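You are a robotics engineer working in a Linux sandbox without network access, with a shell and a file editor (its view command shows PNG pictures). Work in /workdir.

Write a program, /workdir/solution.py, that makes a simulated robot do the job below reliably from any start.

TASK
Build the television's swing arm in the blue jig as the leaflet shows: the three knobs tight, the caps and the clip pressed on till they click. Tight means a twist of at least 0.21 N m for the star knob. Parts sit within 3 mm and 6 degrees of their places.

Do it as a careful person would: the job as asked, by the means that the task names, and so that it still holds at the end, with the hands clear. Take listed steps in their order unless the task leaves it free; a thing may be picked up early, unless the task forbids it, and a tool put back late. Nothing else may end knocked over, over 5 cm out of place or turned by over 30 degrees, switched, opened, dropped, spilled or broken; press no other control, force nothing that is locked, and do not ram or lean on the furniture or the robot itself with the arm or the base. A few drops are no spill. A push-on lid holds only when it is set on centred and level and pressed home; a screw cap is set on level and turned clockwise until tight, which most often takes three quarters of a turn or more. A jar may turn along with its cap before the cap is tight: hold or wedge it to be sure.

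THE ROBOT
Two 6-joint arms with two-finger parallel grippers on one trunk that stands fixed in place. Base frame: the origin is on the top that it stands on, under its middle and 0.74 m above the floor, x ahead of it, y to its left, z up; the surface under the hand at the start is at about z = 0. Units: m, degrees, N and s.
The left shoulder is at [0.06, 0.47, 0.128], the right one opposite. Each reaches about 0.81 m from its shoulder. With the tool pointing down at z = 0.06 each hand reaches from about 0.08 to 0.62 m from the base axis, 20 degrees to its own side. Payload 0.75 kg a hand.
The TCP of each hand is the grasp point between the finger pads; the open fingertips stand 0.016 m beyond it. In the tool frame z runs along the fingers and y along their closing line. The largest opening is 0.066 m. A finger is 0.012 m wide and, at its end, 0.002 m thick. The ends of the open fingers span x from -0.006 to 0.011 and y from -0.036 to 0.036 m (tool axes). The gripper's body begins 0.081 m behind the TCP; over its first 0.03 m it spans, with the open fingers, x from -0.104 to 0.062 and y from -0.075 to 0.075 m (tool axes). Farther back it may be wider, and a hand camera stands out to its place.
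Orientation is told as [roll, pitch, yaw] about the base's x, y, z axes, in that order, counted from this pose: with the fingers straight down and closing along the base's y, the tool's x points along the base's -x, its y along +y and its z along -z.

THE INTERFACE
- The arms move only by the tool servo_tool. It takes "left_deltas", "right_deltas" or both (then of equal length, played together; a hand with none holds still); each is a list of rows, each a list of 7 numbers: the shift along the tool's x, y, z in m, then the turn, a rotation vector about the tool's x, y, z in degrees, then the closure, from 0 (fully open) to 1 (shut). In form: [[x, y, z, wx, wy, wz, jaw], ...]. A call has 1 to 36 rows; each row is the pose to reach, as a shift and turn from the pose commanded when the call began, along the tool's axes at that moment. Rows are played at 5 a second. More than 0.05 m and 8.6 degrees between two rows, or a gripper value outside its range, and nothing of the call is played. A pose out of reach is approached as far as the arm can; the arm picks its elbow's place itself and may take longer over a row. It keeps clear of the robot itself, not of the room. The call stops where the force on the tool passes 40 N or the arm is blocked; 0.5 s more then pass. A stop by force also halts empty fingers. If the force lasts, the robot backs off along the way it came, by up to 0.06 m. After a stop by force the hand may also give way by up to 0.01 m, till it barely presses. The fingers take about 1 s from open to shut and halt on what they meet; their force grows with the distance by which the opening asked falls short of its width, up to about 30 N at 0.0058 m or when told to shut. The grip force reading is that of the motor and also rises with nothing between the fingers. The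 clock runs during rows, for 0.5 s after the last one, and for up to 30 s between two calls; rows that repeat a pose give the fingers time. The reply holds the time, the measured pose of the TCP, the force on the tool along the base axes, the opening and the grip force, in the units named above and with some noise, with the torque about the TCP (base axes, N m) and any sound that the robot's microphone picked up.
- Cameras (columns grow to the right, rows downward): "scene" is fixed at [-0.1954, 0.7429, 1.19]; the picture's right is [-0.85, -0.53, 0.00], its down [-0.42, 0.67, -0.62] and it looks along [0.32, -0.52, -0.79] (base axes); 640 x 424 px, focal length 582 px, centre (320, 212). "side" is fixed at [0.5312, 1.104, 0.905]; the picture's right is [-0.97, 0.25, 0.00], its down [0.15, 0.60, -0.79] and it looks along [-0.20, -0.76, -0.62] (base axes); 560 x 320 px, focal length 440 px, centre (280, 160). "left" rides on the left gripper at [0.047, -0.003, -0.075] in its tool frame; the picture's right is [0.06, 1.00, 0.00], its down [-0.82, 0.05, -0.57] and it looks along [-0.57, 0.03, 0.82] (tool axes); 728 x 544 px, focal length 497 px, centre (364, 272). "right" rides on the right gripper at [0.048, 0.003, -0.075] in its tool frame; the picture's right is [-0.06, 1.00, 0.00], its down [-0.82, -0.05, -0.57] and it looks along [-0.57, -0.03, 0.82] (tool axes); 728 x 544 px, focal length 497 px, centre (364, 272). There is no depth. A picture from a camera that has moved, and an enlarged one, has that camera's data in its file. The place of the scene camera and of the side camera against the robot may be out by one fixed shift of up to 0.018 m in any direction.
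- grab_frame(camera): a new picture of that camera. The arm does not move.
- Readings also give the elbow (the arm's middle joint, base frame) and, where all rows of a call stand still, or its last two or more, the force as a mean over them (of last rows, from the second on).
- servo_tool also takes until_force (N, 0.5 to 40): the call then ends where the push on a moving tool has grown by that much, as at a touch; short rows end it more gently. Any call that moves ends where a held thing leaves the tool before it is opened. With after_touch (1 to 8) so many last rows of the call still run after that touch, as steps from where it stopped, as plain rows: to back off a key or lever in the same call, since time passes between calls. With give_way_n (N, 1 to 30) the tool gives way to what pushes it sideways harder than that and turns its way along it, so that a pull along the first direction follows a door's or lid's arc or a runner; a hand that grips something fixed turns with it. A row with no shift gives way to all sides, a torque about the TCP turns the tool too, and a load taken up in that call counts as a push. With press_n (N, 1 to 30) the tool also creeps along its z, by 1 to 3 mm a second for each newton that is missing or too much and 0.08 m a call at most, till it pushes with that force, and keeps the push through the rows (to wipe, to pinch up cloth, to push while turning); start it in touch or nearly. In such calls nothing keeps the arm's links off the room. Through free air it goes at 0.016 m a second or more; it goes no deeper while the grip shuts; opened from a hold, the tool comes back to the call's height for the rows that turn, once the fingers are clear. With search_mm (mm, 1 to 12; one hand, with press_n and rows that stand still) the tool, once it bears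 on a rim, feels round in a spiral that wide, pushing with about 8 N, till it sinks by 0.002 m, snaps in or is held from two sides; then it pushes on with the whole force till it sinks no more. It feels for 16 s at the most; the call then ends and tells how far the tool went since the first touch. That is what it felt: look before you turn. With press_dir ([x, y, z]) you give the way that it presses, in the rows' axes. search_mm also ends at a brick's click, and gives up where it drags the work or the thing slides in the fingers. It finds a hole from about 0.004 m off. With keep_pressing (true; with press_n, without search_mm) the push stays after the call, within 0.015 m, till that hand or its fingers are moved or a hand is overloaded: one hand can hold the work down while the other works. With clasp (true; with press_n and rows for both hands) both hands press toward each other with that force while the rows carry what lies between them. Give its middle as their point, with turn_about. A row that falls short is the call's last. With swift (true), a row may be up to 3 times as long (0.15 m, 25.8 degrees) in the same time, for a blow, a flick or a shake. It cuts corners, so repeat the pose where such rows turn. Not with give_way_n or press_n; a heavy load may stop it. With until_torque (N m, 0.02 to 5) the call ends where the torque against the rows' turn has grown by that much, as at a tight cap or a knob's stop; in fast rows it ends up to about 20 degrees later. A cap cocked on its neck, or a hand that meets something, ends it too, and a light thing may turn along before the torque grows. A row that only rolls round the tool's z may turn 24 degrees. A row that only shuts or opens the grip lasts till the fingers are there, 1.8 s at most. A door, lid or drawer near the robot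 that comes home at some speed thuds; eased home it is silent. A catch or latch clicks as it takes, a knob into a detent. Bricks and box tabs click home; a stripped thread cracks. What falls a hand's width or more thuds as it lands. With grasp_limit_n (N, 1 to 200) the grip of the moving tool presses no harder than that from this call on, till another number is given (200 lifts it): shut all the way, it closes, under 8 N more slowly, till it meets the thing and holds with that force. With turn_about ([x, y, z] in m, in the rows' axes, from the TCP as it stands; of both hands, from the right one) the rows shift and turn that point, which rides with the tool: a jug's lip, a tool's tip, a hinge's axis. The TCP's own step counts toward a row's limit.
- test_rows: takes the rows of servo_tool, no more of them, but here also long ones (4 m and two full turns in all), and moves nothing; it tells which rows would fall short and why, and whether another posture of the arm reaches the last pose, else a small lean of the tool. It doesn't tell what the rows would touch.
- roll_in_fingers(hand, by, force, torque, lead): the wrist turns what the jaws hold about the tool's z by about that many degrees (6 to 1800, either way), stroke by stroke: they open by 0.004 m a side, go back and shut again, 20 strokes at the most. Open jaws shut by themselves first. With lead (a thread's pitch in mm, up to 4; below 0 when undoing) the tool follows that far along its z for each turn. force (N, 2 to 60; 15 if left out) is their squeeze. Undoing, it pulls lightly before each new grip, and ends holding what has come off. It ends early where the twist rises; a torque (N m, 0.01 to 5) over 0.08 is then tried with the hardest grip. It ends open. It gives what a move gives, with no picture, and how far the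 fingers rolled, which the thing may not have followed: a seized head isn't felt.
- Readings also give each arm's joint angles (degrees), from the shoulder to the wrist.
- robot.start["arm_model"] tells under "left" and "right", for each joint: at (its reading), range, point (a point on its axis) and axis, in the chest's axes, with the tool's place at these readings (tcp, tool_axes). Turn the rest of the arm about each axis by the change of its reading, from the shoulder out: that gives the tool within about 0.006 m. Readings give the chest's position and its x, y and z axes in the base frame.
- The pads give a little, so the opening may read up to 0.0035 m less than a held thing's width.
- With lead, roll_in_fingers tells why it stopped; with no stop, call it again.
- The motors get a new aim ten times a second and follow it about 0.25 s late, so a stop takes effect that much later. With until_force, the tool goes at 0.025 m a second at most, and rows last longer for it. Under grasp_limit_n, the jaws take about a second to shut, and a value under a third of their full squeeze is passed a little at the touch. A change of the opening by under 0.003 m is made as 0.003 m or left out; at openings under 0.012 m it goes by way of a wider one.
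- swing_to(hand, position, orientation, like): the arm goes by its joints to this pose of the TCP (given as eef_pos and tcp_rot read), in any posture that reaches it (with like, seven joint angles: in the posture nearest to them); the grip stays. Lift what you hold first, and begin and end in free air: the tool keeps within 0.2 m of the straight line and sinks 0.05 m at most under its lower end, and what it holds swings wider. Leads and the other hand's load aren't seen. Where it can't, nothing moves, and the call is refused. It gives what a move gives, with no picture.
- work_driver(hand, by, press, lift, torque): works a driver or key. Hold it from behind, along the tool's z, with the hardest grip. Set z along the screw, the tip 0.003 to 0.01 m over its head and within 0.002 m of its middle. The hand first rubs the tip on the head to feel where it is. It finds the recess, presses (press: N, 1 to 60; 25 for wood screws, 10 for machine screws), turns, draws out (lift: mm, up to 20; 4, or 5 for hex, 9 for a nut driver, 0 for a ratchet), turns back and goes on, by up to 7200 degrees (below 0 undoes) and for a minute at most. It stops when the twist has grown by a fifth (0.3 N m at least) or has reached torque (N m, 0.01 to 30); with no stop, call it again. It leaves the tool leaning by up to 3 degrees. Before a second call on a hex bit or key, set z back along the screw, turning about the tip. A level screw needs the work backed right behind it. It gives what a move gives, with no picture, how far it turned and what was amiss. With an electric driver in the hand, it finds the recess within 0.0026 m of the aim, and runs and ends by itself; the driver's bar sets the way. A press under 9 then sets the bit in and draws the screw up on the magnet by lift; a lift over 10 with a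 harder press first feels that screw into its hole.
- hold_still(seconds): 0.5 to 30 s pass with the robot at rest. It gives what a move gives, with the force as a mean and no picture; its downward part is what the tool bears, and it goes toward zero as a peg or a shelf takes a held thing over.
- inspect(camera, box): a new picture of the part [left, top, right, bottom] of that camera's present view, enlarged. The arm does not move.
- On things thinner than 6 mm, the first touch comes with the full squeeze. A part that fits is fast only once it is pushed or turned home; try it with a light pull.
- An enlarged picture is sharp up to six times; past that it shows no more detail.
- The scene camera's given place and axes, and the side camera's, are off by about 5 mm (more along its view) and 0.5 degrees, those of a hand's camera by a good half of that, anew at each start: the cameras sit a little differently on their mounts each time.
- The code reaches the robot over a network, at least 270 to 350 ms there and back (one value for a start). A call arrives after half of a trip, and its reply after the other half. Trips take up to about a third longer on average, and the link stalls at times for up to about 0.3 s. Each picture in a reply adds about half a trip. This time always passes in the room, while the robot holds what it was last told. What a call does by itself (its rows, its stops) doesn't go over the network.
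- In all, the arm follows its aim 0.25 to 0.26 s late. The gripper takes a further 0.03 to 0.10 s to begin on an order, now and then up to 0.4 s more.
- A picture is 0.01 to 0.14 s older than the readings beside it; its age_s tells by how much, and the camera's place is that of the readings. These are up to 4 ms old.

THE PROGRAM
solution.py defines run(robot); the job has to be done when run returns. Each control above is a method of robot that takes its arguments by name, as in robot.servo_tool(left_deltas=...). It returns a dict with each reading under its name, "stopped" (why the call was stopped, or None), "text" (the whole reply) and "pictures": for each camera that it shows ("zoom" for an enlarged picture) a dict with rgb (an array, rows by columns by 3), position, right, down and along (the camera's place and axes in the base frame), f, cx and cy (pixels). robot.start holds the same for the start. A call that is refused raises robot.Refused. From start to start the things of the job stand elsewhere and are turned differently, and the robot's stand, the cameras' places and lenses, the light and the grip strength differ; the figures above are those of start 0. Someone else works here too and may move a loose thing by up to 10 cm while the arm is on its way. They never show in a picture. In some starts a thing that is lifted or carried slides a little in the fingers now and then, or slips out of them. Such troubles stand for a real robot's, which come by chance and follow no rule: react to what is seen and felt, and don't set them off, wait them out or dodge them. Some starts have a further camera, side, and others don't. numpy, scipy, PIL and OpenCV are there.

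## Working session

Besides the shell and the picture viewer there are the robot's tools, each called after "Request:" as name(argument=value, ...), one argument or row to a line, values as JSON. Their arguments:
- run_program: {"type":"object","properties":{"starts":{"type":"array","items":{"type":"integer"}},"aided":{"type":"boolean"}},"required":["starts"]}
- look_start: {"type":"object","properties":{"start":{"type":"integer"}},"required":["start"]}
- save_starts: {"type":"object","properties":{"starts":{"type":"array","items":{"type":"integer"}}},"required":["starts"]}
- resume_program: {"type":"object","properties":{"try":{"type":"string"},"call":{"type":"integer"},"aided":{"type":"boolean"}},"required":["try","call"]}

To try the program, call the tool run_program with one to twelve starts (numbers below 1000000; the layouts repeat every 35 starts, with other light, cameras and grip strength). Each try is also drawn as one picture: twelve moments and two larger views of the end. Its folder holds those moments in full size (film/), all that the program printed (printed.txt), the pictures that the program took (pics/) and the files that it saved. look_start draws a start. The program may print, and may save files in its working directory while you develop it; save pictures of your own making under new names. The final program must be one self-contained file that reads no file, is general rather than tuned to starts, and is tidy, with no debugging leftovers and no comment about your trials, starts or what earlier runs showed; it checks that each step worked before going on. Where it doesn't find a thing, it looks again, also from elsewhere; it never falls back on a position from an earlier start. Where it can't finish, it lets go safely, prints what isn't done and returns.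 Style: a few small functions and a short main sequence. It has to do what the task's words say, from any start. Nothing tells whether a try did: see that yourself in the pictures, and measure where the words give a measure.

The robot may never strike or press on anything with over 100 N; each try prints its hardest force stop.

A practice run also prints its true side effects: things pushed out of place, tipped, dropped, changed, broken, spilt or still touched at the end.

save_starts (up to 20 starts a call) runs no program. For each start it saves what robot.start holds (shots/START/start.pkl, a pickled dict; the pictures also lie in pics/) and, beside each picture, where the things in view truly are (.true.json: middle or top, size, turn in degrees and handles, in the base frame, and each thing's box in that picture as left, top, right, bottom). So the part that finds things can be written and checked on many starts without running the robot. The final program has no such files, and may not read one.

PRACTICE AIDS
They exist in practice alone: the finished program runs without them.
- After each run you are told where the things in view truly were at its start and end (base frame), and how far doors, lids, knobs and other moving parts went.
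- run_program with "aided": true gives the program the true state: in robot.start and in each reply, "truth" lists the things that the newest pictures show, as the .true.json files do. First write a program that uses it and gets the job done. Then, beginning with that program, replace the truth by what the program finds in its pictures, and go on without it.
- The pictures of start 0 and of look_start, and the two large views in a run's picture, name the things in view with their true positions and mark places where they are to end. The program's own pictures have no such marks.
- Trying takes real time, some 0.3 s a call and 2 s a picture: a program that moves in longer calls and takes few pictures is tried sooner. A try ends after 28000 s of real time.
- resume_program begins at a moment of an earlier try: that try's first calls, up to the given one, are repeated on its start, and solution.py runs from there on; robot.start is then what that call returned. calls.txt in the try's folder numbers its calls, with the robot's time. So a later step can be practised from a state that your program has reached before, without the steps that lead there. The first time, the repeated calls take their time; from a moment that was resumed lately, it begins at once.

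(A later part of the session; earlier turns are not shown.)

```bash
cd /workdir && wc -l src/*.py dev/debug.py && cat src/10_geom.py src/20_shape.py src/25_parts.py
```

```text
  106 src/10_geom.py
  132 src/20_shape.py
  154 src/25_parts.py
  165 src/30_vision.py
  217 src/40_hand.py
   86 src/50_calibrate.py
  161 src/55_search.py
  229 src/60_cell.py
  310 src/70_handle.py
   56 dev/debug.py
 1616 total
"""Builds the television's swing arm in its jig."""
import collections
import copy
import functools
import itertools

import cv2
import numpy as np
from scipy import ndimage
from scipy.optimize import least_squares
from scipy.spatial import ConvexHull
from scipy.spatial.transform import Rotation

MM = 1e-3
UNITS = np.array([MM, MM, MM, 1, 1, 1])
UP = np.array([0., 0., 1.])
inv, norm = np.linalg.inv, np.linalg.norm


class Trouble(Exception):
    """A step did not work out."""


class Lost(Trouble):
    """A thing is not where it was believed to be."""

    def __init__(self, thing):
        super().__init__(f"the {thing.name} has got lost")
        self.thing = thing


# ---------------------------------------------------------------- poses

def shift(x=0., y=0., z=0.):
    pose = np.eye(4)
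    pose[:3, 3] = x, y, z
    return pose


def turn(x=0., y=0., z=0.):
    """The pose of a rotation vector in degrees."""
    pose = np.eye(4)
    pose[:3, :3] = cv2.Rodrigues(np.radians([x, y, z], dtype=float))[0]
    return pose


def at(x=0., y=0., z=0., yaw=0.):
    """A level pose, in millimetres and degrees."""
    return shift(x * MM, y * MM, z * MM) @ turn(z=yaw)


def carry(pose, points):
    return points @ pose[:3, :3].T + pose[:3, 3]


def rotation_of(pose):
    return Rotation.from_matrix(pose[:3, :3]).as_rotvec(degrees=True)


def yaw_of(pose):
    return np.degrees(np.arctan2(pose[1, 0], pose[0, 0]))


def levelled(pose, place=None):
    """The pose with only its yaw left, at its own place or at that of another pose."""
    return shift(*(pose if place is None else place)[:3, 3]) @ turn(z=yaw_of(pose))


def nudged(pose, step):
    """The pose shifted (m) and turned about its own origin (degrees), along the base axes."""
    out = turn(*step[3:]) @ pose
    out[:3, 3] = pose[:3, 3] + step[:3]
    return out


def gap(pose, goal):
    """The step that nudges pose onto goal."""
    return np.r_[goal[:3, 3] - pose[:3, 3], rotation_of(goal @ inv(pose))]


def unit(vectors):
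    return vectors / (norm(vectors, axis=-1, keepdims=True) + 1e-12)


def wrapped(angle, period=360.):
    return (angle + period / 2) % period - period / 2


def first(pair):
    return pair[0]


def second(pair):
    return pair[1]


def leading(scored, count):
    """The items with the best scores."""
    return [item for item, _ in sorted(scored, key=second, reverse=True)[:count]]


def circle(count):
    angles = (np.arange(count) + .5) * 2 * np.pi / count
    return np.c_[np.cos(angles), np.sin(angles), np.zeros(count)]


# ---------------------------------------------------------------- shapes

class Shape:
    """The edges of a thing and the convex solids that hide them. It is drawn up in millimetres."""

    def __init__(self, spacing=2.):
        self.spacing = spacing
        self.edges, self.marks = np.zeros((0, 6)), np.zeros((0, 6))
        self.flanks = np.zeros((0, 7))
        self.solids, self.points = [], np.zeros((0, 3))

    def _add(self, points, tangents, frame, drawn):
        rows = np.c_[carry(frame, points * MM), unit(tangents) @ frame[:3, :3].T]
        if drawn:
            self.marks = np.r_[self.marks, rows]
        else:
            self.edges = np.r_[self.edges, rows]

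    def _along(self, a, b):
        count = int(norm(b - a) / self.spacing + .37) + 1
        return a + np.outer((np.arange(count) + .5) / count, b - a), np.tile(b - a, (count, 1))

    def path(self, corners, frame=np.eye(4), drawn=True):
        corners = np.array(corners, float)
        for a, b in zip(corners, corners[1:]):
            self._add(*self._along(a, b), frame, drawn)
        return self

    def ring(self, radius, z, frame=np.eye(4), drawn=True):
        spokes = circle(max(12, int(6.3 * radius / self.spacing)))
        self._add(spokes * radius + UP * z, np.cross(UP, spokes), frame, drawn)
        return self

    def solid(self, outline, low, high, frame=np.eye(4)):
        """An upright body on a convex, counter-clockwise outline."""
        corners = np.array(outline, float)[:, :2]
        sides = np.roll(corners, -1, 0) - corners
        normals = np.r_[unit(np.c_[sides[:, 1], -sides[:, 0], 0 * sides[:, 0]]), [UP, -UP]]
        offsets = np.r_[(normals[:-2, :2] * corners).sum(1), high, -low] * MM
        self.solids.append(np.c_[normals, -offsets] @ inv(frame))
        self.points = np.r_[self.points, carry(frame, np.array([(*xy, z) for xy in corners for z in (low, high)]) * MM)]
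        return self

    def hull(self, corners):
        self.solids.append(np.unique(ConvexHull(np.array(corners) * MM).equations.round(7), axis=0))
        self.points = np.r_[self.points, np.array(corners) * MM]
        return self

    def prism(self, outline, low, high, frame=np.eye(4)):
        for z in (low, high):
            self.path([(*corner, z) for corner in [*outline, outline[0]]], frame, False)
        for corner in outline:
            self.path([(*corner, low), (*corner, high)], frame, False)
        return self.solid(outline, low, high, frame)

    def box(self, x0, x1, y0, y1, low, high, frame=np.eye(4)):
        return self.prism([(x0, y0), (x1, y0), (x1, y1), (x0, y1)], low, high, frame)

    def rod(self, radius, low, high, frame=np.eye(4)):
        centres, axes = self._along(UP * low, UP * high)
        rows = np.c_[carry(frame, centres * MM), unit(axes) @ frame[:3, :3].T, [radius * MM] * len(axes)]
        self.flanks = np.r_[self.flanks, rows]
        self.ring(radius, low, frame, False).ring(radius, high, frame, False)
        return self.solid(circle(20 if radius > 9 else 12) * radius * 1.01, low, high, frame)

    def join(self, other, pose=np.eye(4)):
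        for name in ("edges", "marks", "flanks"):
            rows = getattr(other, name)
            rows = np.c_[carry(pose, rows[:, :3]), rows[:, 3:6] @ pose[:3, :3].T, rows[:, 6:]]
            setattr(self, name, np.r_[getattr(self, name), rows])
        self.solids += [planes @ inv(pose) for planes in other.solids]
        self.points = np.r_[self.points, carry(pose, other.points)]
        return self

    def crop(self, spot, radius):
        """Keeps the lines near the spot."""
        for name in ("edges", "marks", "flanks"):
            rows = getattr(self, name)
            setattr(self, name, rows[norm(rows[:, :3] - spot, axis=1) < radius])

    def middle(self):
        return (self.points.min(0) + self.points.max(0)) / 2

    def radius(self):
        return norm(self.points - self.middle, axis=1).max()

    def planes(self):
        return np.concatenate(self.solids), np.cumsum([0] + [len(planes) for planes in self.solids[:-1]])

    def distance(self, points):
        """About how far the points lie outside the shape."""
        planes, starts = self.planes
        return np.maximum.reduceat(points @ planes[:, :3].T + planes[:, 3], starts, -1).min(-1)

    def trimmed(self):
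        """Drops the edges that are buried in the shape or flush with its faces."""
        points, tangents = self.edges[:, None, :3], self.edges[:, None, 3:]
        across = unit(np.cross(tangents, [.31, .57, .76]))
        spokes = circle(16) * .7 * MM
        around = points + spokes[:, :1] * across + spokes[:, 1:2] * np.cross(tangents, across)
        inside = (self.distance(around) < 1e-6).sum(1)
        self.edges = self.edges[(abs(inside - 8) > 1) & (inside < 15)]
        return self

    def hides(self, eye, points):
        planes, starts = self.planes
        ahead = self.middle - eye
        hidden = (unit(points - eye) @ ahead) ** 2 > ahead @ ahead - (self.radius + MM) ** 2
        if hidden.any():
            room = -(planes[:, :3] @ eye + planes[:, 3] + .25 * MM).astype(np.float32)[:, None]
            rate = planes[:, :3].astype(np.float32) @ (points[hidden] - eye).astype(np.float32).T + 1e-12
            share = room / rate
            enter, leave = np.where(rate < 0, share, 0), np.where(rate > 0, share, 1)
            hidden[hidden] = np.any([enter[a:b].max(0) < np.minimum(leave[a:b].min(0), 1)
                                     for a, b in zip(starts, [*starts[1:], None])], 0)
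        return hidden

    def outline(self, eye):
        """Points and tangents of all its lines as seen from the eye, hidden or not."""
        centres, axes, radii = self.flanks[:, :3], self.flanks[:, 3:6], self.flanks[:, 6:]
        aside = np.cross(axes, eye - centres)
        lean = np.minimum(radii / (norm(aside, axis=1, keepdims=True) + 1e-9), 1)
        aside = unit(aside)
        middle, half = centres + radii * lean * np.cross(aside, axes), radii * np.sqrt(1 - lean ** 2) * aside
        seen = lean[:, 0] < 1
        rows = np.r_[self.edges, self.marks, np.c_[middle + half, axes][seen], np.c_[middle - half, axes][seen]]
        return rows[:, :3], rows[:, 3:]


# ---------------------------------------------------------------- the things
# A part's origin lies on the face that it sits on, with z up as it is built in.

SIDEWAYS = turn(z=90) @ turn(x=90)
WASHER, FLANGE, LINK, BOSS, POST = 4, 3, 22, 22.5, 48.5
FIRST_SEAT = at(z=33, yaw=-14)
NEXT_SEAT = {"long arm": at(140, 0, BOSS, 40), "short arm": at(110, 0, BOSS, -76)}
STUDS, STUD_GAP, TAB = at(47, 0, BOSS), 19, 5.5
SHEET, SHEET_MIDDLE = 3.4, at(15.3, 0, 8)
CLIP_SEAT = at(70, 0, LINK + .8)


def with_post(shape, seat):
    return shape.rod(5.9, 0, 27.5, seat).rod(3.8, 27.5, POST - .5, seat)


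def jig_shape():
    shape = Shape(3).box(-64.6, 325, -82.9, 56.4, 0, 11.3).box(-64.6, -49.6, -47.5, 47.5, 11.3, 81)
    shape.box(-49.6, -45, -38, 38, 14, 78).box(-45, 0, -17.7, 17.7, 11.3, 33).rod(17.7, 11.3, 33)
    for x in (-30, 310.6):
        for y in (-69.7, 47.1):
            shape.rod(4.3, 11.3, 14.1, at(x, y))
    frame = FIRST_SEAT
    for link, out in (("long arm", 118.3), ("short arm", 88.4), ("swivel head", 27.2)):
        frame = frame @ at(z=WASHER + FLANGE)
        shape.box(-4.75, 4.75, -18.8, 18.8, 11.3 - frame[2, 3] / MM, 0, frame @ at(out))
        for side in (0, 180):
            horn = [(12.9, 0), (18.8, 0), (18.8, 11.2), (16, 11.2), (12.9, 6.2)]
            shape.prism(horn, -4.75, 4.75, frame @ at(out, yaw=side) @ SIDEWAYS)
        frame = frame @ NEXT_SEAT.get(link, np.eye(4))
    return with_post(shape, FIRST_SEAT).trimmed()


def link_shape(length):
    shape = Shape(2.5).rod(16.9, 0, LINK).rod(16.9, 0, BOSS, at(length)).box(0, length, -11.7, 11.7, 0, LINK)
    return with_post(shape.ring(9.05, LINK), at(length, z=BOSS)).trimmed()


def head_shape():
    shape = Shape().rod(16.95, 0, LINK).box(0, 40, -11.7, 11.7, 0, LINK).box(37, 58, -27.8, 27.8, 0, BOSS)
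    for y in (STUD_GAP, -STUD_GAP):
        shape.rod(3.9, 0, 16.3, STUDS @ at(y=y))
    return shape.ring(9.15, LINK).trimmed()


def knob_shape():
    shape = Shape(1.5).solid(circle(12) * 15.7, 5.5, 17).rod(6.3, 0, 5.5).ring(6.3, 17).ring(4.2, 17).ring(4.2, 0)
    angles = np.linspace(0, 2 * np.pi, 61)
    radii = 15.5 + 1.2 * np.cos(6 * angles)
    for z in (5.5, 17):
        shape.path(np.c_[radii * np.cos(angles), radii * np.sin(angles), z + 0 * angles])
    return shape


def plate_shape():
    shape = Shape(2.5).box(-SHEET / 2, SHEET / 2, -56.4, 56.4, -47.4, 47.4, SHEET_MIDDLE).box(-9, 13.6, -28, 28, 0, TAB)
    for side in (1, -1):
        for end in (1, -1):
            shape.ring(4.25, TAB * (end > 0), at(y=side * STUD_GAP))
            for face in (1, -1):
                shape.ring(2.3, face * SHEET / 2, SHEET_MIDDLE @ at(0, 37.5 * side, 37.5 * end) @ SIDEWAYS)
    return shape.trimmed()


def clip_shape():
    shape = Shape(1.5).box(-7.6, 7.6, -15.4, 15.4, 0, 2.9).box(-7.6, 7.6, -8.8, 8.8, 11, 13.9)
    for side in (0, 180):
        shape.box(-7.6, 7.6, 12.6, 15.4, -13.5, 0, at(yaw=side)).box(-7.6, 7.6, 5.7, 8.8, 2.9, 11, at(yaw=side))
    return shape.trimmed()


def board_shape():
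    shape = Shape(3).box(-94.8, 94.8, -55.9, 55.9, 0, 7.6)
    for x, y in itertools.product((-64, 0, 64), (-32, 32)):
        shape.solid(circle(8) * 10, 7.6, 18, at(x, y))
    return shape


def rack_shape():
    shape = Shape(3).box(-40, 16, -60, 60, 0, 5.8)
    return shape.box(2, 6.8, -60, 60, 5.8, 22.7).box(-6.8, -2, -60, 60, 5.8, 22.7).trimmed()


def leaflet_shape():
    shape = Shape(5).box(0, 3, -210, 210, 0, 297, at(z=3) @ turn(y=31))
    return shape.solid([(5, 0), (300, 0), (150, 235)], -210, 210, turn(x=90))


def bench_shape():
    """The bench's top, with the walls behind it and to its right."""
    shape = Shape(20).path([(-710, -432, 0), (710, -432, 0), (710, 432, 0), (-710, 432, 0), (-710, -432, 0)])
    return shape.solid(circle(4) * 1000 + (1427, 0, 0), 0, 900).solid(circle(4) * 1000 + (0, 1150, 0), 0, 900)


@functools.lru_cache(8)
def finger_shape(width, margin=0.):
    """The fingers in the tool's frame, as the hand's camera sees them."""
    shape = Shape(1.5)
    for side in (1, -1):
        corners = np.array([(16, 17.8, -20.5), (8.9, 1.6, 15.5), (8.9, 0, 15.5), (-1, 0, 15.5), (-22.9, 6.2, -44.5),
                            (-34, 9, -75), (-34, 43, -75), (27, 43, -75), (27, 9, -75)])
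        knuckle = np.array([(x, y, z) for x, z in ((15, -28), (24, -35), (26, -48), (15, -80)) for y in (4, 60)])
        corners, knuckle = ((points + (0, width / 2 / MM, 0)) * (1, side, 1) for points in (corners, knuckle))
        shape.path(corners[:5]).path(corners[[2, 3, 2, 3]])
        for points in (corners, knuckle):
            shape.hull(np.concatenate([points + margin * step for step in np.r_[np.eye(3), -np.eye(3)]]))
    return shape


SHAPES = {
    "jig": jig_shape(), "rack": rack_shape(), "leaflet": leaflet_shape(), "bench": bench_shape(),
    "pole": Shape(20).rod(55, 0, 45).rod(45, 45, 700), "arm's foot": Shape(20).rod(105, 0, 125).rod(88, 125, 165),
    "board": board_shape(),
    "long arm": link_shape(140), "short arm": link_shape(110), "swivel head": head_shape(),
    "nylon washer": Shape(1.5).rod(16, 0, WASHER).ring(6.3, WASHER),
    "steel washer": Shape(1.5).rod(15, 0, WASHER).ring(4.35, WASHER),
    "bush": Shape(1.5).rod(14, 0, 2.8).rod(8.73, 2.8, 22.8).ring(6.2, 22.8).ring(6.2, 0).trimmed(),
    "knob": knob_shape(), "plate": plate_shape(), "cap": Shape(1.2).rod(7.3, 0, 12.8).ring(4.2, 0),
    "clip": clip_shape(),
}

Kind = collections.namedtuple("Kind", "count colour period tilts")
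KINDS = {  # period: the turn after which it looks the same, 0 if round; tilts: the ways to lie, about x and y
    "board": Kind(1, "brown", 180, [(0, 0)]), "rack": Kind(1, "brown", 360, [(0, 0)]),
    "swivel head": Kind(1, "red", 360, [(0, 0), (0, 165), (90, 0), (-90, 0), (0, 90)]),
    "long arm": Kind(1, "dark", 360, [(0, 0), (90, 0), (-90, 0)]),
    "clip": Kind(1, "green", 180, [(0, 90), (0, 0), (0, 180), (90, 0)]),
    "cap": Kind(2, "yellow", 0, [(0, 0), (0, 90), (0, 180)]),
    "bush": Kind(3, "brown", 0, [(0, 0), (0, 105), (0, 180)]),
    "knob": Kind(3, "dark", 60, [(0, 0), (0, 180), (90, 0)]),
    "nylon washer": Kind(3, "grey", 0, [(0, 0)]), "steel washer": Kind(3, "grey", 0, [(0, 0)]),
    "short arm": Kind(1, "grey", 360, [(0, 0), (90, 0), (-90, 0)]),
    "plate": Kind(1, "grey", 360, [(0, 90), (0, -61), (0, -114), (0, -90), (20, -88, -20)]),
}


class Thing:
    def __init__(self, name, pose, shape=None):
        self.name, self.shape = name, shape or SHAPES[name]
        self.move_to(pose)

    def move_to(self, pose):
        self.pose, self.back, self.middle = pose, inv(pose), carry(pose, self.shape.middle)

    def distance(self, points):
        return self.shape.distance(carry(self.back, points))

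    def touches(self, other):
        return self.distance(carry(other.pose, other.shape.edges[:, :3])).min() < .012

    def hides(self, eye, points):
        return self.shape.hides(carry(self.back, eye), carry(self.back, points))
```

```bash
cd /workdir && cat src/30_vision.py
```

```text
# ---------------------------------------------------------------- pictures

COLOURS = {  # the least and the most hue (degrees, from -60), saturation and brightness against the surroundings
    "blue": ((190, .25, .1), (235, 1, 2)), "green": ((85, .25, .08), (165, 1, 2)),
    "yellow": ((41, .35, .3), (68, 1, 2)), "brown": ((17, .3, .1), (48, 1, 2)),
    "red": ((-20, .33, .15), (14, 1, 2)), "dark": ((-60, 0, 0), (300, .35, .66)), "grey": ((-60, 0, 0), (300, .24, 9)),
}


class View:
    """A picture with the pose of its camera."""

    def __init__(self, picture):
        self.rgb, self.f = picture["rgb"], picture["f"]
        self.centre = np.array([picture["cx"], picture["cy"]]) - .5
        self.pose = shift(*picture["position"])
        axes = np.c_[picture["right"], picture["down"], picture["along"]]
        self.pose[:3, :3] = Rotation.from_matrix(axes).as_matrix()
        self.screens = []

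    @functools.lru_cache(5)
    def tone(self):
        return np.log(cv2.GaussianBlur(self.rgb.astype(np.float32), (0, 0), .8) + 30)

    @functools.lru_cache(4)
    def ridges(self):
        """Padded half-size maps of the edges that run in each of eight directions."""
        small = cv2.resize(self.tone(), None, fx=.5, fy=.5, interpolation=cv2.INTER_AREA)
        dx, dy = (cv2.Scharr(small, -1, *order) / 32 for order in ((1, 0), (0, 1)))
        total = (dx ** 2 + dy ** 2).sum(2)
        shares = [((dx * c + dy * s) ** 2).sum(2) / (total + 1e-9) for c, s, _ in circle(16)[:8].tolist()]
        return [np.pad(share ** 3 * total / (total + .07 ** 2), 120) for share in shares]

    @functools.lru_cache(26)
    def mask(self, colour):
        """The pixels of that colour, or those near an edge."""
        if colour == "edge":
            edges = cv2.morphologyEx(self.tone(), cv2.MORPH_GRADIENT, np.ones((3, 3))).max(2)
            return cv2.dilate(edges, np.ones((5, 5))) > .09
        shades = cv2.cvtColor(cv2.blur(self.rgb, (3, 3)) / self.hand.cast.astype(np.float32), cv2.COLOR_RGB2HSV)
        shades[..., 0] = (shades[..., 0] + 60) % 360 - 60
        shades[..., 2] /= ndimage.grey_closing(shades[..., 2], 201) + 1
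        return cv2.inRange(shades, *COLOURS[colour]) > 0

    def project(self, points):
        local = carry(inv(self.pose), points)
        return self.centre + self.f * local[..., :2] / np.maximum(local[..., 2:], 1e-4)

    def ground(self, pixels, height=0.):
        """Where the rays through the pixels meet a level plane."""
        flat = (np.asarray(pixels) - self.centre) / self.f
        rays = flat @ self.pose[:3, :2].T + self.pose[:3, 2]
        return self.pose[:3, 3] + rays * (height - self.pose[2, 3]) / np.minimum(rays[..., 2:], -1e-3)

    def frames(self, points, margin=3):
        pixels = self.project(points)
        return ((pixels > margin) & (pixels < np.array(self.rgb.shape[1::-1]) - 1 - margin)).all(-1)

    def shows(self, points):
        """Which points lie in the picture, and not behind one of the known things that screen it."""
        seen, eye = self.frames(points), self.pose[:3, 3]
        if self.screens and seen.any():
            aheads = np.array([thing.middle for thing in self.screens]) - eye
            nearest = (aheads ** 2).sum(1) - ((unit(points[seen] - eye) @ aheads.T) ** 2).max(0)
            for thing, miss in zip(self.screens, nearest):
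                if miss < thing.shape.radius ** 2:
                    seen[seen] = ~thing.hides(eye, points[seen])
        return seen

    def lines(self, shape, pose):
        """The shape's lines that show in the picture, in its own frame."""
        eye = carry(inv(pose), self.pose[:3, 3])
        points, tangents = shape.outline(eye)
        seen = self.shows(carry(pose, points))
        seen[seen] = ~shape.hides(eye, points[seen])
        return points[seen], tangents[seen]

    def trace(self, lines, pose):
        """The lines' pixels and the directions across them."""
        points, tangents = lines
        pixels = self.project(carry(pose, points))
        ahead = unit(self.project(carry(pose, points + 1e-4 * tangents)) - pixels)
        return pixels, ahead[:, ::-1] * (1, -1)

    def contrast(self, pixels, normals, reach):
        """The edge strength across each line, from -reach to reach pixels."""
        spots = pixels[:, None] + np.arange(-reach - 1, reach + 2)[:, None] * normals[:, None]
        ahead = (normals[:, ::-1] * (1, -1))[:, None]
        tones = sum(cv2.remap(self.tone(), (spots + k * ahead).astype(np.float32), None, cv2.INTER_LINEAR,
                              borderMode=cv2.BORDER_REPLICATE) for k in (-1.5, 0, 1.5))
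        return norm(tones[:, 2:] - tones[:, :-2], axis=2) / 6

    def nearest_edges(self, pixels, normals, spread):
        """For each line the offset to the likeliest edge, and a weight for it."""
        reach = int(2.5 * spread) + 2
        profile = self.contrast(pixels, normals, reach)
        before, peak, after = profile[:, :-2], profile[:, 1:-1], profile[:, 2:]
        offsets = np.arange(1 - reach, reach) + (before - after) / (2 * np.minimum(before + after - 2 * peak, -1e-6))
        strength = peak ** 2 / (peak ** 2 + .035 ** 2) * (.8 + .2 * np.minimum(peak / .2, 1))
        weights = strength * np.exp(-.5 * (offsets / spread) ** 2) * ((peak >= before) & (peak > after))
        best = np.arange(len(pixels)), weights.argmax(1)
        return np.clip(offsets[best], -reach, reach), weights[best]

    def best_slide(self, pixels, normals, reach):
        """The shift in pixels that lays the lines on edges best, and how well it does so."""
        reach, ridges = min(int(reach / 2), 119), self.ridges()
        kinds = (np.arctan2(normals[:, 1], normals[:, 0]) % np.pi / np.pi * 8).astype(int) % 8
        every = len(pixels) // 250 + 1
        corners = np.round((pixels[::every] - .5) / 2).astype(int) + 120 - reach
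        score = sum(ridges[k][v:v + 2 * reach + 1, u:u + 2 * reach + 1]
                    for k, (u, v) in zip(kinds[::every], corners)) / len(corners)
        _, best, _, spot = cv2.minMaxLoc(score)
        return 2. * (np.array(spot) - reach), best


def slide(view, shape, pose, reach):
    """The pose moved level, by up to about reach, to where the shape's lines meet edges best; with a score."""
    lines = view.lines(shape, pose)
    if len(lines[0]) < 8:
        return pose, 0.
    middle = carry(pose, lines[0].mean(0))
    step, score = view.best_slide(*view.trace(lines, pose), reach * view.f / norm(middle - view.pose[:3, 3]))
    return shift(*(view.ground(view.project(middle) + step, middle[2]) - middle)) @ pose, score


def fit(views, shape, guess, slack, spread=4., pivot=None, jolt=0.):
    """Lays the shape's lines on the edges that are within about spread pixels. The slack tells how far the guess
    may be off, as three shifts (mm) and turns (degrees) about the pivot. Gives the pose and the share of lines met."""
    pivot = shift(*carry(guess, shape.middle)) if pivot is None else pivot
    shape, pose = Shape().join(shape, inv(pivot) @ guess), pivot @ nudged(np.eye(4), jolt * UNITS * slack)
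    scale = np.array(slack) * ([MM] * 3 + [np.pi / 180] * 3)
    for round_, spread in enumerate([*np.geomspace(spread, 1, int(3 * np.log(spread)) + 2), 1]):
        if round_ % 3 == 0:
            sights = [(view, view.lines(shape, pose)) for view in views]
            sights = [sight for sight in sights if len(sight[1][0]) >= 8]
        if not sights:
            return guess, 0.
        terms = [edge_terms(view, lines, pose, spread) for view, lines in sights]
        slopes, offsets, weights = (np.concatenate(column) for column in zip(*terms))
        slopes = slopes * scale
        strayed = gap(np.eye(4), inv(pivot) @ pose) / UNITS / slack
        trust = weights * min(1., 150 / len(weights)) / spread
        step = np.linalg.solve(slopes.T * trust @ slopes + np.eye(6), slopes.T * trust @ offsets - strayed) * scale
        pose = pose @ shift(*step[:3]) @ turn(*np.degrees(step[3:]))
    return pose @ inv(pivot) @ guess, weights.mean()


def best_fit(views, shape, guess, slack, pivot=None):
    """The best of many fits that begin all over the slack, and then near the best of those."""
    pivot = shift(*carry(guess, shape.middle)) if pivot is None else pivot
    jolts = np.r_[np.zeros((1, 6)), np.random.default_rng(0).normal(size=(15, 6))]
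    best = max((fit(views, shape, guess, slack, 9, pivot, jolt) for jolt in jolts), key=second)
    near = gap(np.eye(4), inv(pivot) @ best[0] @ inv(guess) @ pivot) / UNITS / slack
    return max(best, *(fit(views, shape, guess, slack, 4, pivot, near - .3 * jolt) for jolt in jolts[:10]), key=second)


def edge_terms(view, lines, pose, spread):
    """How each line moves with the pose, how far it lies from its edge, and that edge's weight."""
    pixels, normals = view.trace(lines, pose)
    relative = inv(view.pose) @ pose
    local = carry(relative, lines[0])
    pull = np.c_[normals, -(normals * local[:, :2]).sum(1) / local[:, 2]] * view.f / local[:, 2:] @ relative[:3, :3]
    return np.c_[pull, np.cross(lines[0], pull)], *view.nearest_edges(pixels, normals, spread)
```

```bash
cd /workdir && cat src/40_hand.py src/50_calibrate.py
```

```text
# ---------------------------------------------------------------- the arms

DOWN = turn(y=180)
TIP, PAD = at(4, 0, 15.5), at(2.5, 0, 10.5)
OPEN, HIGH = .066, .26
UPPER_ARM, FOREARM, WRIST = (.05955, .3), .3, .1997
JOINT_RANGE = np.array([[-140, -75, 22, -165, 12, -170], [140, 66, 160, 165, 123, 170]])
TRAIL = np.array([[.17, 1.5, .35, .2, .7, .15], [-.17, .1, -.55, -.2, .1, -.15]])  # turning back, turning on
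JOINT_STEP = np.array([5., 3.5, 5., 8., 8., 8.])


def forward(joints):
    """The tool's pose from the shoulder."""
    waist, shoulder, elbow, roll, bend, twist = joints
    return (turn(z=waist) @ turn(y=shoulder) @ shift(UPPER_ARM[0], 0, UPPER_ARM[1]) @ turn(y=elbow - 90)
            @ shift(FOREARM) @ turn(x=roll) @ turn(y=bend) @ turn(x=twist) @ shift(WRIST) @ turn(y=90))


def inverse(pose):
    """The joint angles for a tool pose from the shoulder; out of reach, the elbow comes out straight."""
    wrist = pose[:3, 3] - WRIST * pose[:3, 2]
    upper, crank, span = np.hypot(*UPPER_ARM), np.arctan2(*UPPER_ARM), norm(wrist)
    spread = np.arccos(np.clip([(upper ** 2 + span ** 2 - FOREARM ** 2) / (2 * upper * span),
                                (upper ** 2 + FOREARM ** 2 - span ** 2) / (2 * upper * FOREARM)], -1, 1))
    waist, shoulder, elbow = np.degrees([np.arctan2(wrist[1], wrist[0]),
                                         np.arctan2(norm(wrist[:2]), wrist[2]) - spread[0] - crank,
                                         np.pi - spread[1] + crank])
    rest = turn(y=90 - shoulder - elbow) @ turn(z=-waist) @ pose
    return np.r_[waist, shoulder, elbow, np.degrees([np.arctan2(rest[1, 2], -rest[2, 2]),
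                                                     np.arccos(np.clip(rest[0, 2], -1, 1)),
                                                     np.arctan2(rest[0, 1], -rest[0, 0])])]


class Hand:
    """One arm. Poses are true ones: the readings put right by the arm's flaws."""

    def __init__(self, robot, side):
        self.robot, self.side = robot, side
        self.shoulder = np.add(robot.start["chest position"], robot.start["arm_model"][side]["point"][1])
        self.flaws, self.cast = np.zeros(12), np.ones(3)
        self.home = shift(.3, self.shoulder[1] * .95, HIGH) @ DOWN
        self.part = self.held = self.gripped = None
        self.opening, self.snaps = OPEN, 0
        self.note(robot.start)
        self.aim = self.joints - (0, 0, 0, 0, .4, 0)
        self.first_view = View(robot.grab_frame(camera=side)["pictures"][side])
        self.eye = self.mount = inv(shift(*self.shoulder) @ forward(self.joints)) @ self.first_view.pose

    def note(self, reply):
        pose = shift(*(reply[self.side + "_eef_pos"] - self.shoulder))
        pose[:3, :3] = Rotation.from_euler("xyz", reply[self.side + "_tcp_rot"], degrees=True).as_matrix()
        self.joints, self.width = inverse(pose @ DOWN), reply[self.side + "_width"]
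        self.force = np.array(reply[self.side + "_ft_force"])  #D
        self.twist = reply[self.side + "_moment"][2]
        sounds = reply["text"].partition("heard:")[2].partition("\n")[0]
        self.snaps += sounds.count("snap") + sounds.count("click") - sounds.count("pop")
        return reply

    def pose_at(self, joints):
        return shift(*(self.shoulder + self.flaws[6:9] * MM)) @ forward(joints + self.flaws[:6])

    def joints_for(self, pose):
        return inverse(shift(*-(self.shoulder + self.flaws[6:9] * MM)) @ pose) - self.flaws[:6]

    @property
    def pose(self):
        return self.pose_at(self.joints)

    @property
    def away(self):
        return norm(gap(self.pose, self.home)[:3]) > .05

    def oddness(self):
        """The flaws, and the error that they leave at rest, in units of what is usual."""
        rest = inverse(shift(.3, 0, .08) @ DOWN)
        error = (forward(rest + self.flaws[:6]) - forward(rest))[:3, 3] / MM + self.flaws[6:9]
        return np.r_[self.flaws[:6] / (.7, .7, .7, 3, 3, 3), error / 4, self.flaws[9:] / .4]

    def leeway(self, pose):
        """The degrees left to the nearest joint limit at this pose; below zero it is out of reach."""
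        joints = self.joints_for(pose)
        return min((joints - JOINT_RANGE[0]).min(), (JOINT_RANGE[1] - joints).min())

    def raised(self, pose, height):
        """The pose lifted to the height, and drawn in as far as the arm's reach asks."""
        inward = unit((self.shoulder - pose[:3, 3]) * (1, 1, 0))
        poses = [shift(*(UP * max(height - pose[2, 3], 0) + inward * pull)) @ pose for pull in np.arange(0, .2, .005)]
        return next((lifted for lifted in poses if self.leeway(lifted) >= min(0, self.leeway(pose))), pose)

    def look(self):
        view = View(self.robot.grab_frame(camera=self.side)["pictures"][self.side])
        view.joints = self.joints = inverse(shift(*-self.shoulder) @ view.pose @ inv(self.mount))
        view.hand, view.fingers = self, finger_shape(self.width, .8)
        return self.placed(view)

    def preview(self, pose):
        """A view that tells what would be in sight with the hand at this pose."""
        view = copy.copy(self.first_view)
        view.joints, view.fingers = self.joints_for(pose), finger_shape(self.width, 3)
        return self.placed(view)

    def placed(self, view):
        """Gives a picture of this hand the camera pose that is now believed in."""
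        tool = self.pose_at(view.joints)
        view.pose, view.screens = tool @ turn(*self.flaws[9:]) @ self.eye, [Thing("fingers", tool, view.fingers)]
        return view

    def play(self, aims, **options):
        """One call of servo_tool through these joint angles."""
        back = inv(forward(self.aim))
        rows = [[*gap(np.eye(4), back @ forward(aim)).tolist(), float(1 - self.opening / OPEN)] for aim in aims]
        reply = self.note(self.robot.servo_tool(**{self.side + "_deltas": rows}, **options))
        self.aim = self.joints if reply["stopped"] else aims[-1]
        if self.part:
            self.part.move_to(self.pose @ self.held)
            if "left the tool" in reply["text"] or self.width < self.gripped - .006:
                thing, self.part = self.part, None
                raise Lost(thing)
        return reply

    def line(self, start, goal):
        count = int(max(abs(gap(start, goal)) / ([.015] * 3 + [5] * 3))) + 1
        return [self.joints_for(nudged(start, gap(start, goal) * k / count)) for k in range(1, count + 1)]

    def rows_along(self, route, pace):
        """Aims that lead through the route's joint angles, easing in and out, and ahead of the joints' friction."""
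        route = np.array([self.joints, *route])
        leads = [self.aim - self.joints]
        for step in np.diff(route, axis=0):
            share = np.minimum(abs(step) / .3, 1)
            leads.append(leads[-1] * (1 - share) - share * np.where(step > 0, TRAIL[1], TRAIL[0]))
        aims = route + leads
        poses = [forward(aim) for aim in aims]
        steps = np.array([gap(a, b) for a, b in zip(poses, poses[1:])])
        cost = np.c_[abs(np.diff(aims, axis=0)) / JOINT_STEP, norm(steps[:, :3], axis=1) / .042,
                     norm(steps[:, 3:], axis=1) / 7.8].max(1) + 1e-6
        ease = np.arange(int(cost.sum() / pace + min(2.9, 1 + cost.sum() / pace))) + 1
        speeds = np.minimum(np.minimum(ease, ease[::-1]), 2.5)
        marks = np.cumsum(speeds) / speeds.sum() * cost.sum()
        return np.array([np.interp(marks, np.r_[0, np.cumsum(cost)], column) for column in aims.T]).T, leads[-1]

    def follow(self, route, pace=1., free=True):
        """Goes through the route; tells whether no stop came. A free move also shows where the aim truly lies."""
        aims, lead = self.rows_along(route, pace)
        for row in range(0, len(aims), 21):
            if self.play(aims[row:row + 21])["stopped"]:
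                return False
        if free:
            trailing = np.isclose(-lead, TRAIL, atol=.02).any(0) & (pace < .3)
            self.aim = np.where(trailing, self.joints + lead, np.clip(self.aim, *(self.joints - TRAIL)))
        return True

    def swing(self, goal):
        """Goes to the pose by the joints."""
        if not any(self.follow(np.linspace(self.joints, self.joints_for(goal), 13)[1:], pace) for pace in (1, .5, .3)):
            raise Trouble(f"the {self.side} arm is held up")

    def glide(self, goal, pace=.5, free=True):
        """Goes straight to the pose."""
        if self.leeway(goal) < -4:
            raise Trouble(f"the {self.side} hand does not reach")
        return self.follow(self.line(self.pose, goal), pace, free)

    def nod(self, depth):
        """The turn of the shoulder that sinks the hand by the depth. It moves in jerks, so it does best alone."""
        return np.eye(6)[1] * np.degrees(depth / norm(self.pose[:2, 3] - self.shoulder[:2]))

    def dip(self, height):
        """Sinks to the height, if it is above it; tells whether no stop came."""
        return all(self.pose[2, 3] < height + MM or self.follow([self.joints + self.nod(self.pose[2, 3] - height)], .2)
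                   for _ in range(3))

    def descend(self, goal, heights, allowed=1.5 * MM):
        """Comes down to the pose in stages, each of which makes up for the last one's miss; tells whether no stop came."""
        top = shift(z=-heights[-1]) @ self.pose_at(self.joints_for(goal) - self.nod(heights[-1]))
        if not all(self.glide(shift(z=height) @ top, .2) for height in heights):
            return False
        LOG('  stage', g6(top, self.pose))  #D
        for growth in (1, 1.5):
            miss = gap(top, self.pose)
            if norm(miss[:2]) > allowed * growth and miss[2] > 2 * MM:
                self.glide(shift(*.3 * miss[:2], min(miss[2], heights[-1])) @ top, .2)
                LOG('  again', g6(top, self.pose))  #D
        return self.dip(goal[2, 3])

    def wiggle(self, depth):
        """Sinks by the depth while the wrist makes small circles."""
        shares = np.linspace(0, 1, 31)[1:, None]
        aims = self.aim + shares * self.nod(depth)
        aims[:, 3:5] += np.tile(circle(5)[:, :2], (6, 1)) * np.degrees(.0028 / WRIST) * np.minimum(.4 + .7 * shares, 7 - 7 * shares)
        self.play(aims)

    def lower(self, depth, force):
        """Goes straight down by the depth, or until it bears with about that force."""
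        aims = [inverse(shift(z=-down) @ forward(self.aim)) for down in np.linspace(0, depth, int(abs(depth) / .004) + 2)]
        self.play(aims[1:], until_force=force)

    def press(self, force, seconds=2., **options):
        """Pushes straight down; then a rise that ends at its first touch of load takes the push off."""
        direction = -forward(self.aim)[2, :3]
        reply = self.play([self.aim] * int(5 * seconds), press_n=force, press_dir=direction.tolist(), **options)
        LOG('  pressed', self.pose[:3, 3] * 1000, self.force, reply.get(self.side + '_mean force'))  #D
        for _ in range(4):
            if not reply["stopped"]:
                reply = self.play([inverse(shift(z=.008) @ forward(self.aim))], until_force=.5)
                LOG('  eased', self.pose[:3, 3] * 1000, self.force)  #D

    def roll(self, angle, step=20., **options):
        """Turns the hand clockwise about its own axis. Gives the reply."""
        return self.play(np.linspace(self.aim, self.aim + (0, 0, 0, 0, 0, angle), int(abs(angle) / step) + 2)[1:], **options)

    def set_jaws(self, opening, **options):
        self.opening = min(max(opening, 0.), OPEN)
        self.play([self.aim], **options)
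        return self.width


# ---------------------------------------------------------------- getting to know the arms

SURVEY = [(.30, 0, 0), (.30, -15, 60), (.22, -15, 120), (.32, -15, 110), (.38, -45, 60), (.46, -50, 60),
          (.38, -60, 25), (.46, -72, 0), (.46, -42, -50), (.46, -45, -120), (.22, -5, -120), (.22, -45, -60)]


def survey(hand, aside=0):
    """Pictures of the hand's side of the bench from high up."""
    side, views = np.sign(hand.shoulder[1]), []
    for reach, bearing, twist in SURVEY:
        goal = shift(*hand.shoulder[:2], HIGH) @ turn(z=side * bearing) @ shift(reach) @ turn(z=side * twist + aside)
        hand.swing(goal @ DOWN)
        views.append(hand.look())
    return views


def find_eye(hand, views):
    """Sets the camera's place on the hand by the open fingers, which stand out in the mean of the views,
    and its colour cast by the grey bench."""
    mean = copy.copy(views[0])
    mean.rgb = np.exp(sum(np.log(view.rgb + np.float32(30)) for view in views) / len(views)) - 30
    mean.pose, mean.screens = hand.mount, []
    fingers = finger_shape(OPEN)
    starts = [hand.mount @ at(*step) @ inv(hand.mount) for step in itertools.product((-3, 3), (-3, 3), (-10, 0, 10))]
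    fits = [fit([mean], fingers, start, (20, 20, 20, .3, .3, .3), 18, TIP) for start in starts]
    hand.eye = inv(max(fits, key=second)[0]) @ hand.mount
    tones = np.log(np.concatenate([view.rgb[:150:6, ::6].reshape(-1, 3) for view in views]) + 1.)
    tones = tones[(tones.min(1) > 4.3) & (tones.max(1) < 5.4)]
    tints = tones - tones.mean(1, keepdims=True)
    hand.cast = np.exp(np.median(tints[norm(tints - np.median(tints, 0), axis=1) < .12], 0))


def guess_jig(views):
    """The two ways in which the jig may lie on the large blue patch before the robot."""
    grid = np.mgrid[100:550:6, -420:420:6, 11:12].T[0] * MM
    votes = np.zeros(grid.shape[:2])
    for view in views:
        seen = view.shows(grid)
        columns, rows = view.project(grid[seen]).astype(int).T
        votes[seen] += view.mask("blue")[rows, columns] - .5
    labels, count = ndimage.label(ndimage.binary_opening(votes > 0, iterations=3))
    if not count:
        raise Trouble("the jig is not in sight")
    patch = grid[labels == np.bincount(labels[labels > 0]).argmax()]
    middle, (length, breadth), yaw = cv2.minAreaRect(patch[:, :2].astype(np.float32) / MM)
    return [at(*middle, 0, yaw + 90 * (length < breadth) + flip) @ at(-130, 13) for flip in (0, 180)]


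def sighting(view, shape, pose, doubt):
    """Where a large shape seems to be, from a camera that may be off by so many degrees; with a score."""
    yaws = np.arange(-(doubt // 2), doubt // 2 + 1) * 2.5
    start, _ = max((slide(view, shape, pose @ turn(z=yaw), .012 * doubt) for yaw in yaws), key=second)
    return fit([view], shape, start, np.array([4, 4, 4, .8, .8, .8]) * doubt, 3 + 2.5 * doubt)


def calibrate(hands, views, jig, sightings):
    """Sets the flaws of both arms so that their sightings of the jig agree. Gives the jig's pose."""
    traces = []
    for view, (pose, score) in zip(views, sightings):
        points, tangents = view.lines(SHAPES["jig"], pose)
        if score > .45 and len(points) > 150:
            every = len(points) // 50
            traces.append((view, points[::every], *view.trace((points[::every], tangents[::every]), pose)))
    if any(sum(view.hand is hand for view, *_ in traces) < 2 for hand in hands):
        raise Trouble("the jig is not seen well")

    def errors(values):
        for hand, flaws in zip(hands, values[3:].reshape(2, -1)):
            hand.flaws = flaws
        return np.concatenate([hand.oddness() for hand in hands] + [
            np.arcsinh(((view.hand.placed(view).project(carry(jig @ at(*values[:2], 0, values[2]), points))
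                         - pixels) * normals).sum(1) / 3) / 1.5 for view, points, pixels, normals in traces])

    values = least_squares(errors, np.r_[0, 0, 0, hands[0].flaws, hands[1].flaws], ftol=1e-3).x
    errors(values)
    for view in views:
        view.hand.placed(view)
    return jig @ at(*values[:2], 0, values[2])


def find_jig(hands, views):
    ways = [(jig, [sighting(view, SHAPES["jig"], jig, 4) for view in views]) for jig in guess_jig(views)]
    jig = calibrate(hands, views, *max(ways, key=lambda way: sum(map(second, way[1]))))
    return calibrate(hands, views, jig, [sighting(view, SHAPES["jig"], jig, 1) for view in views])
```

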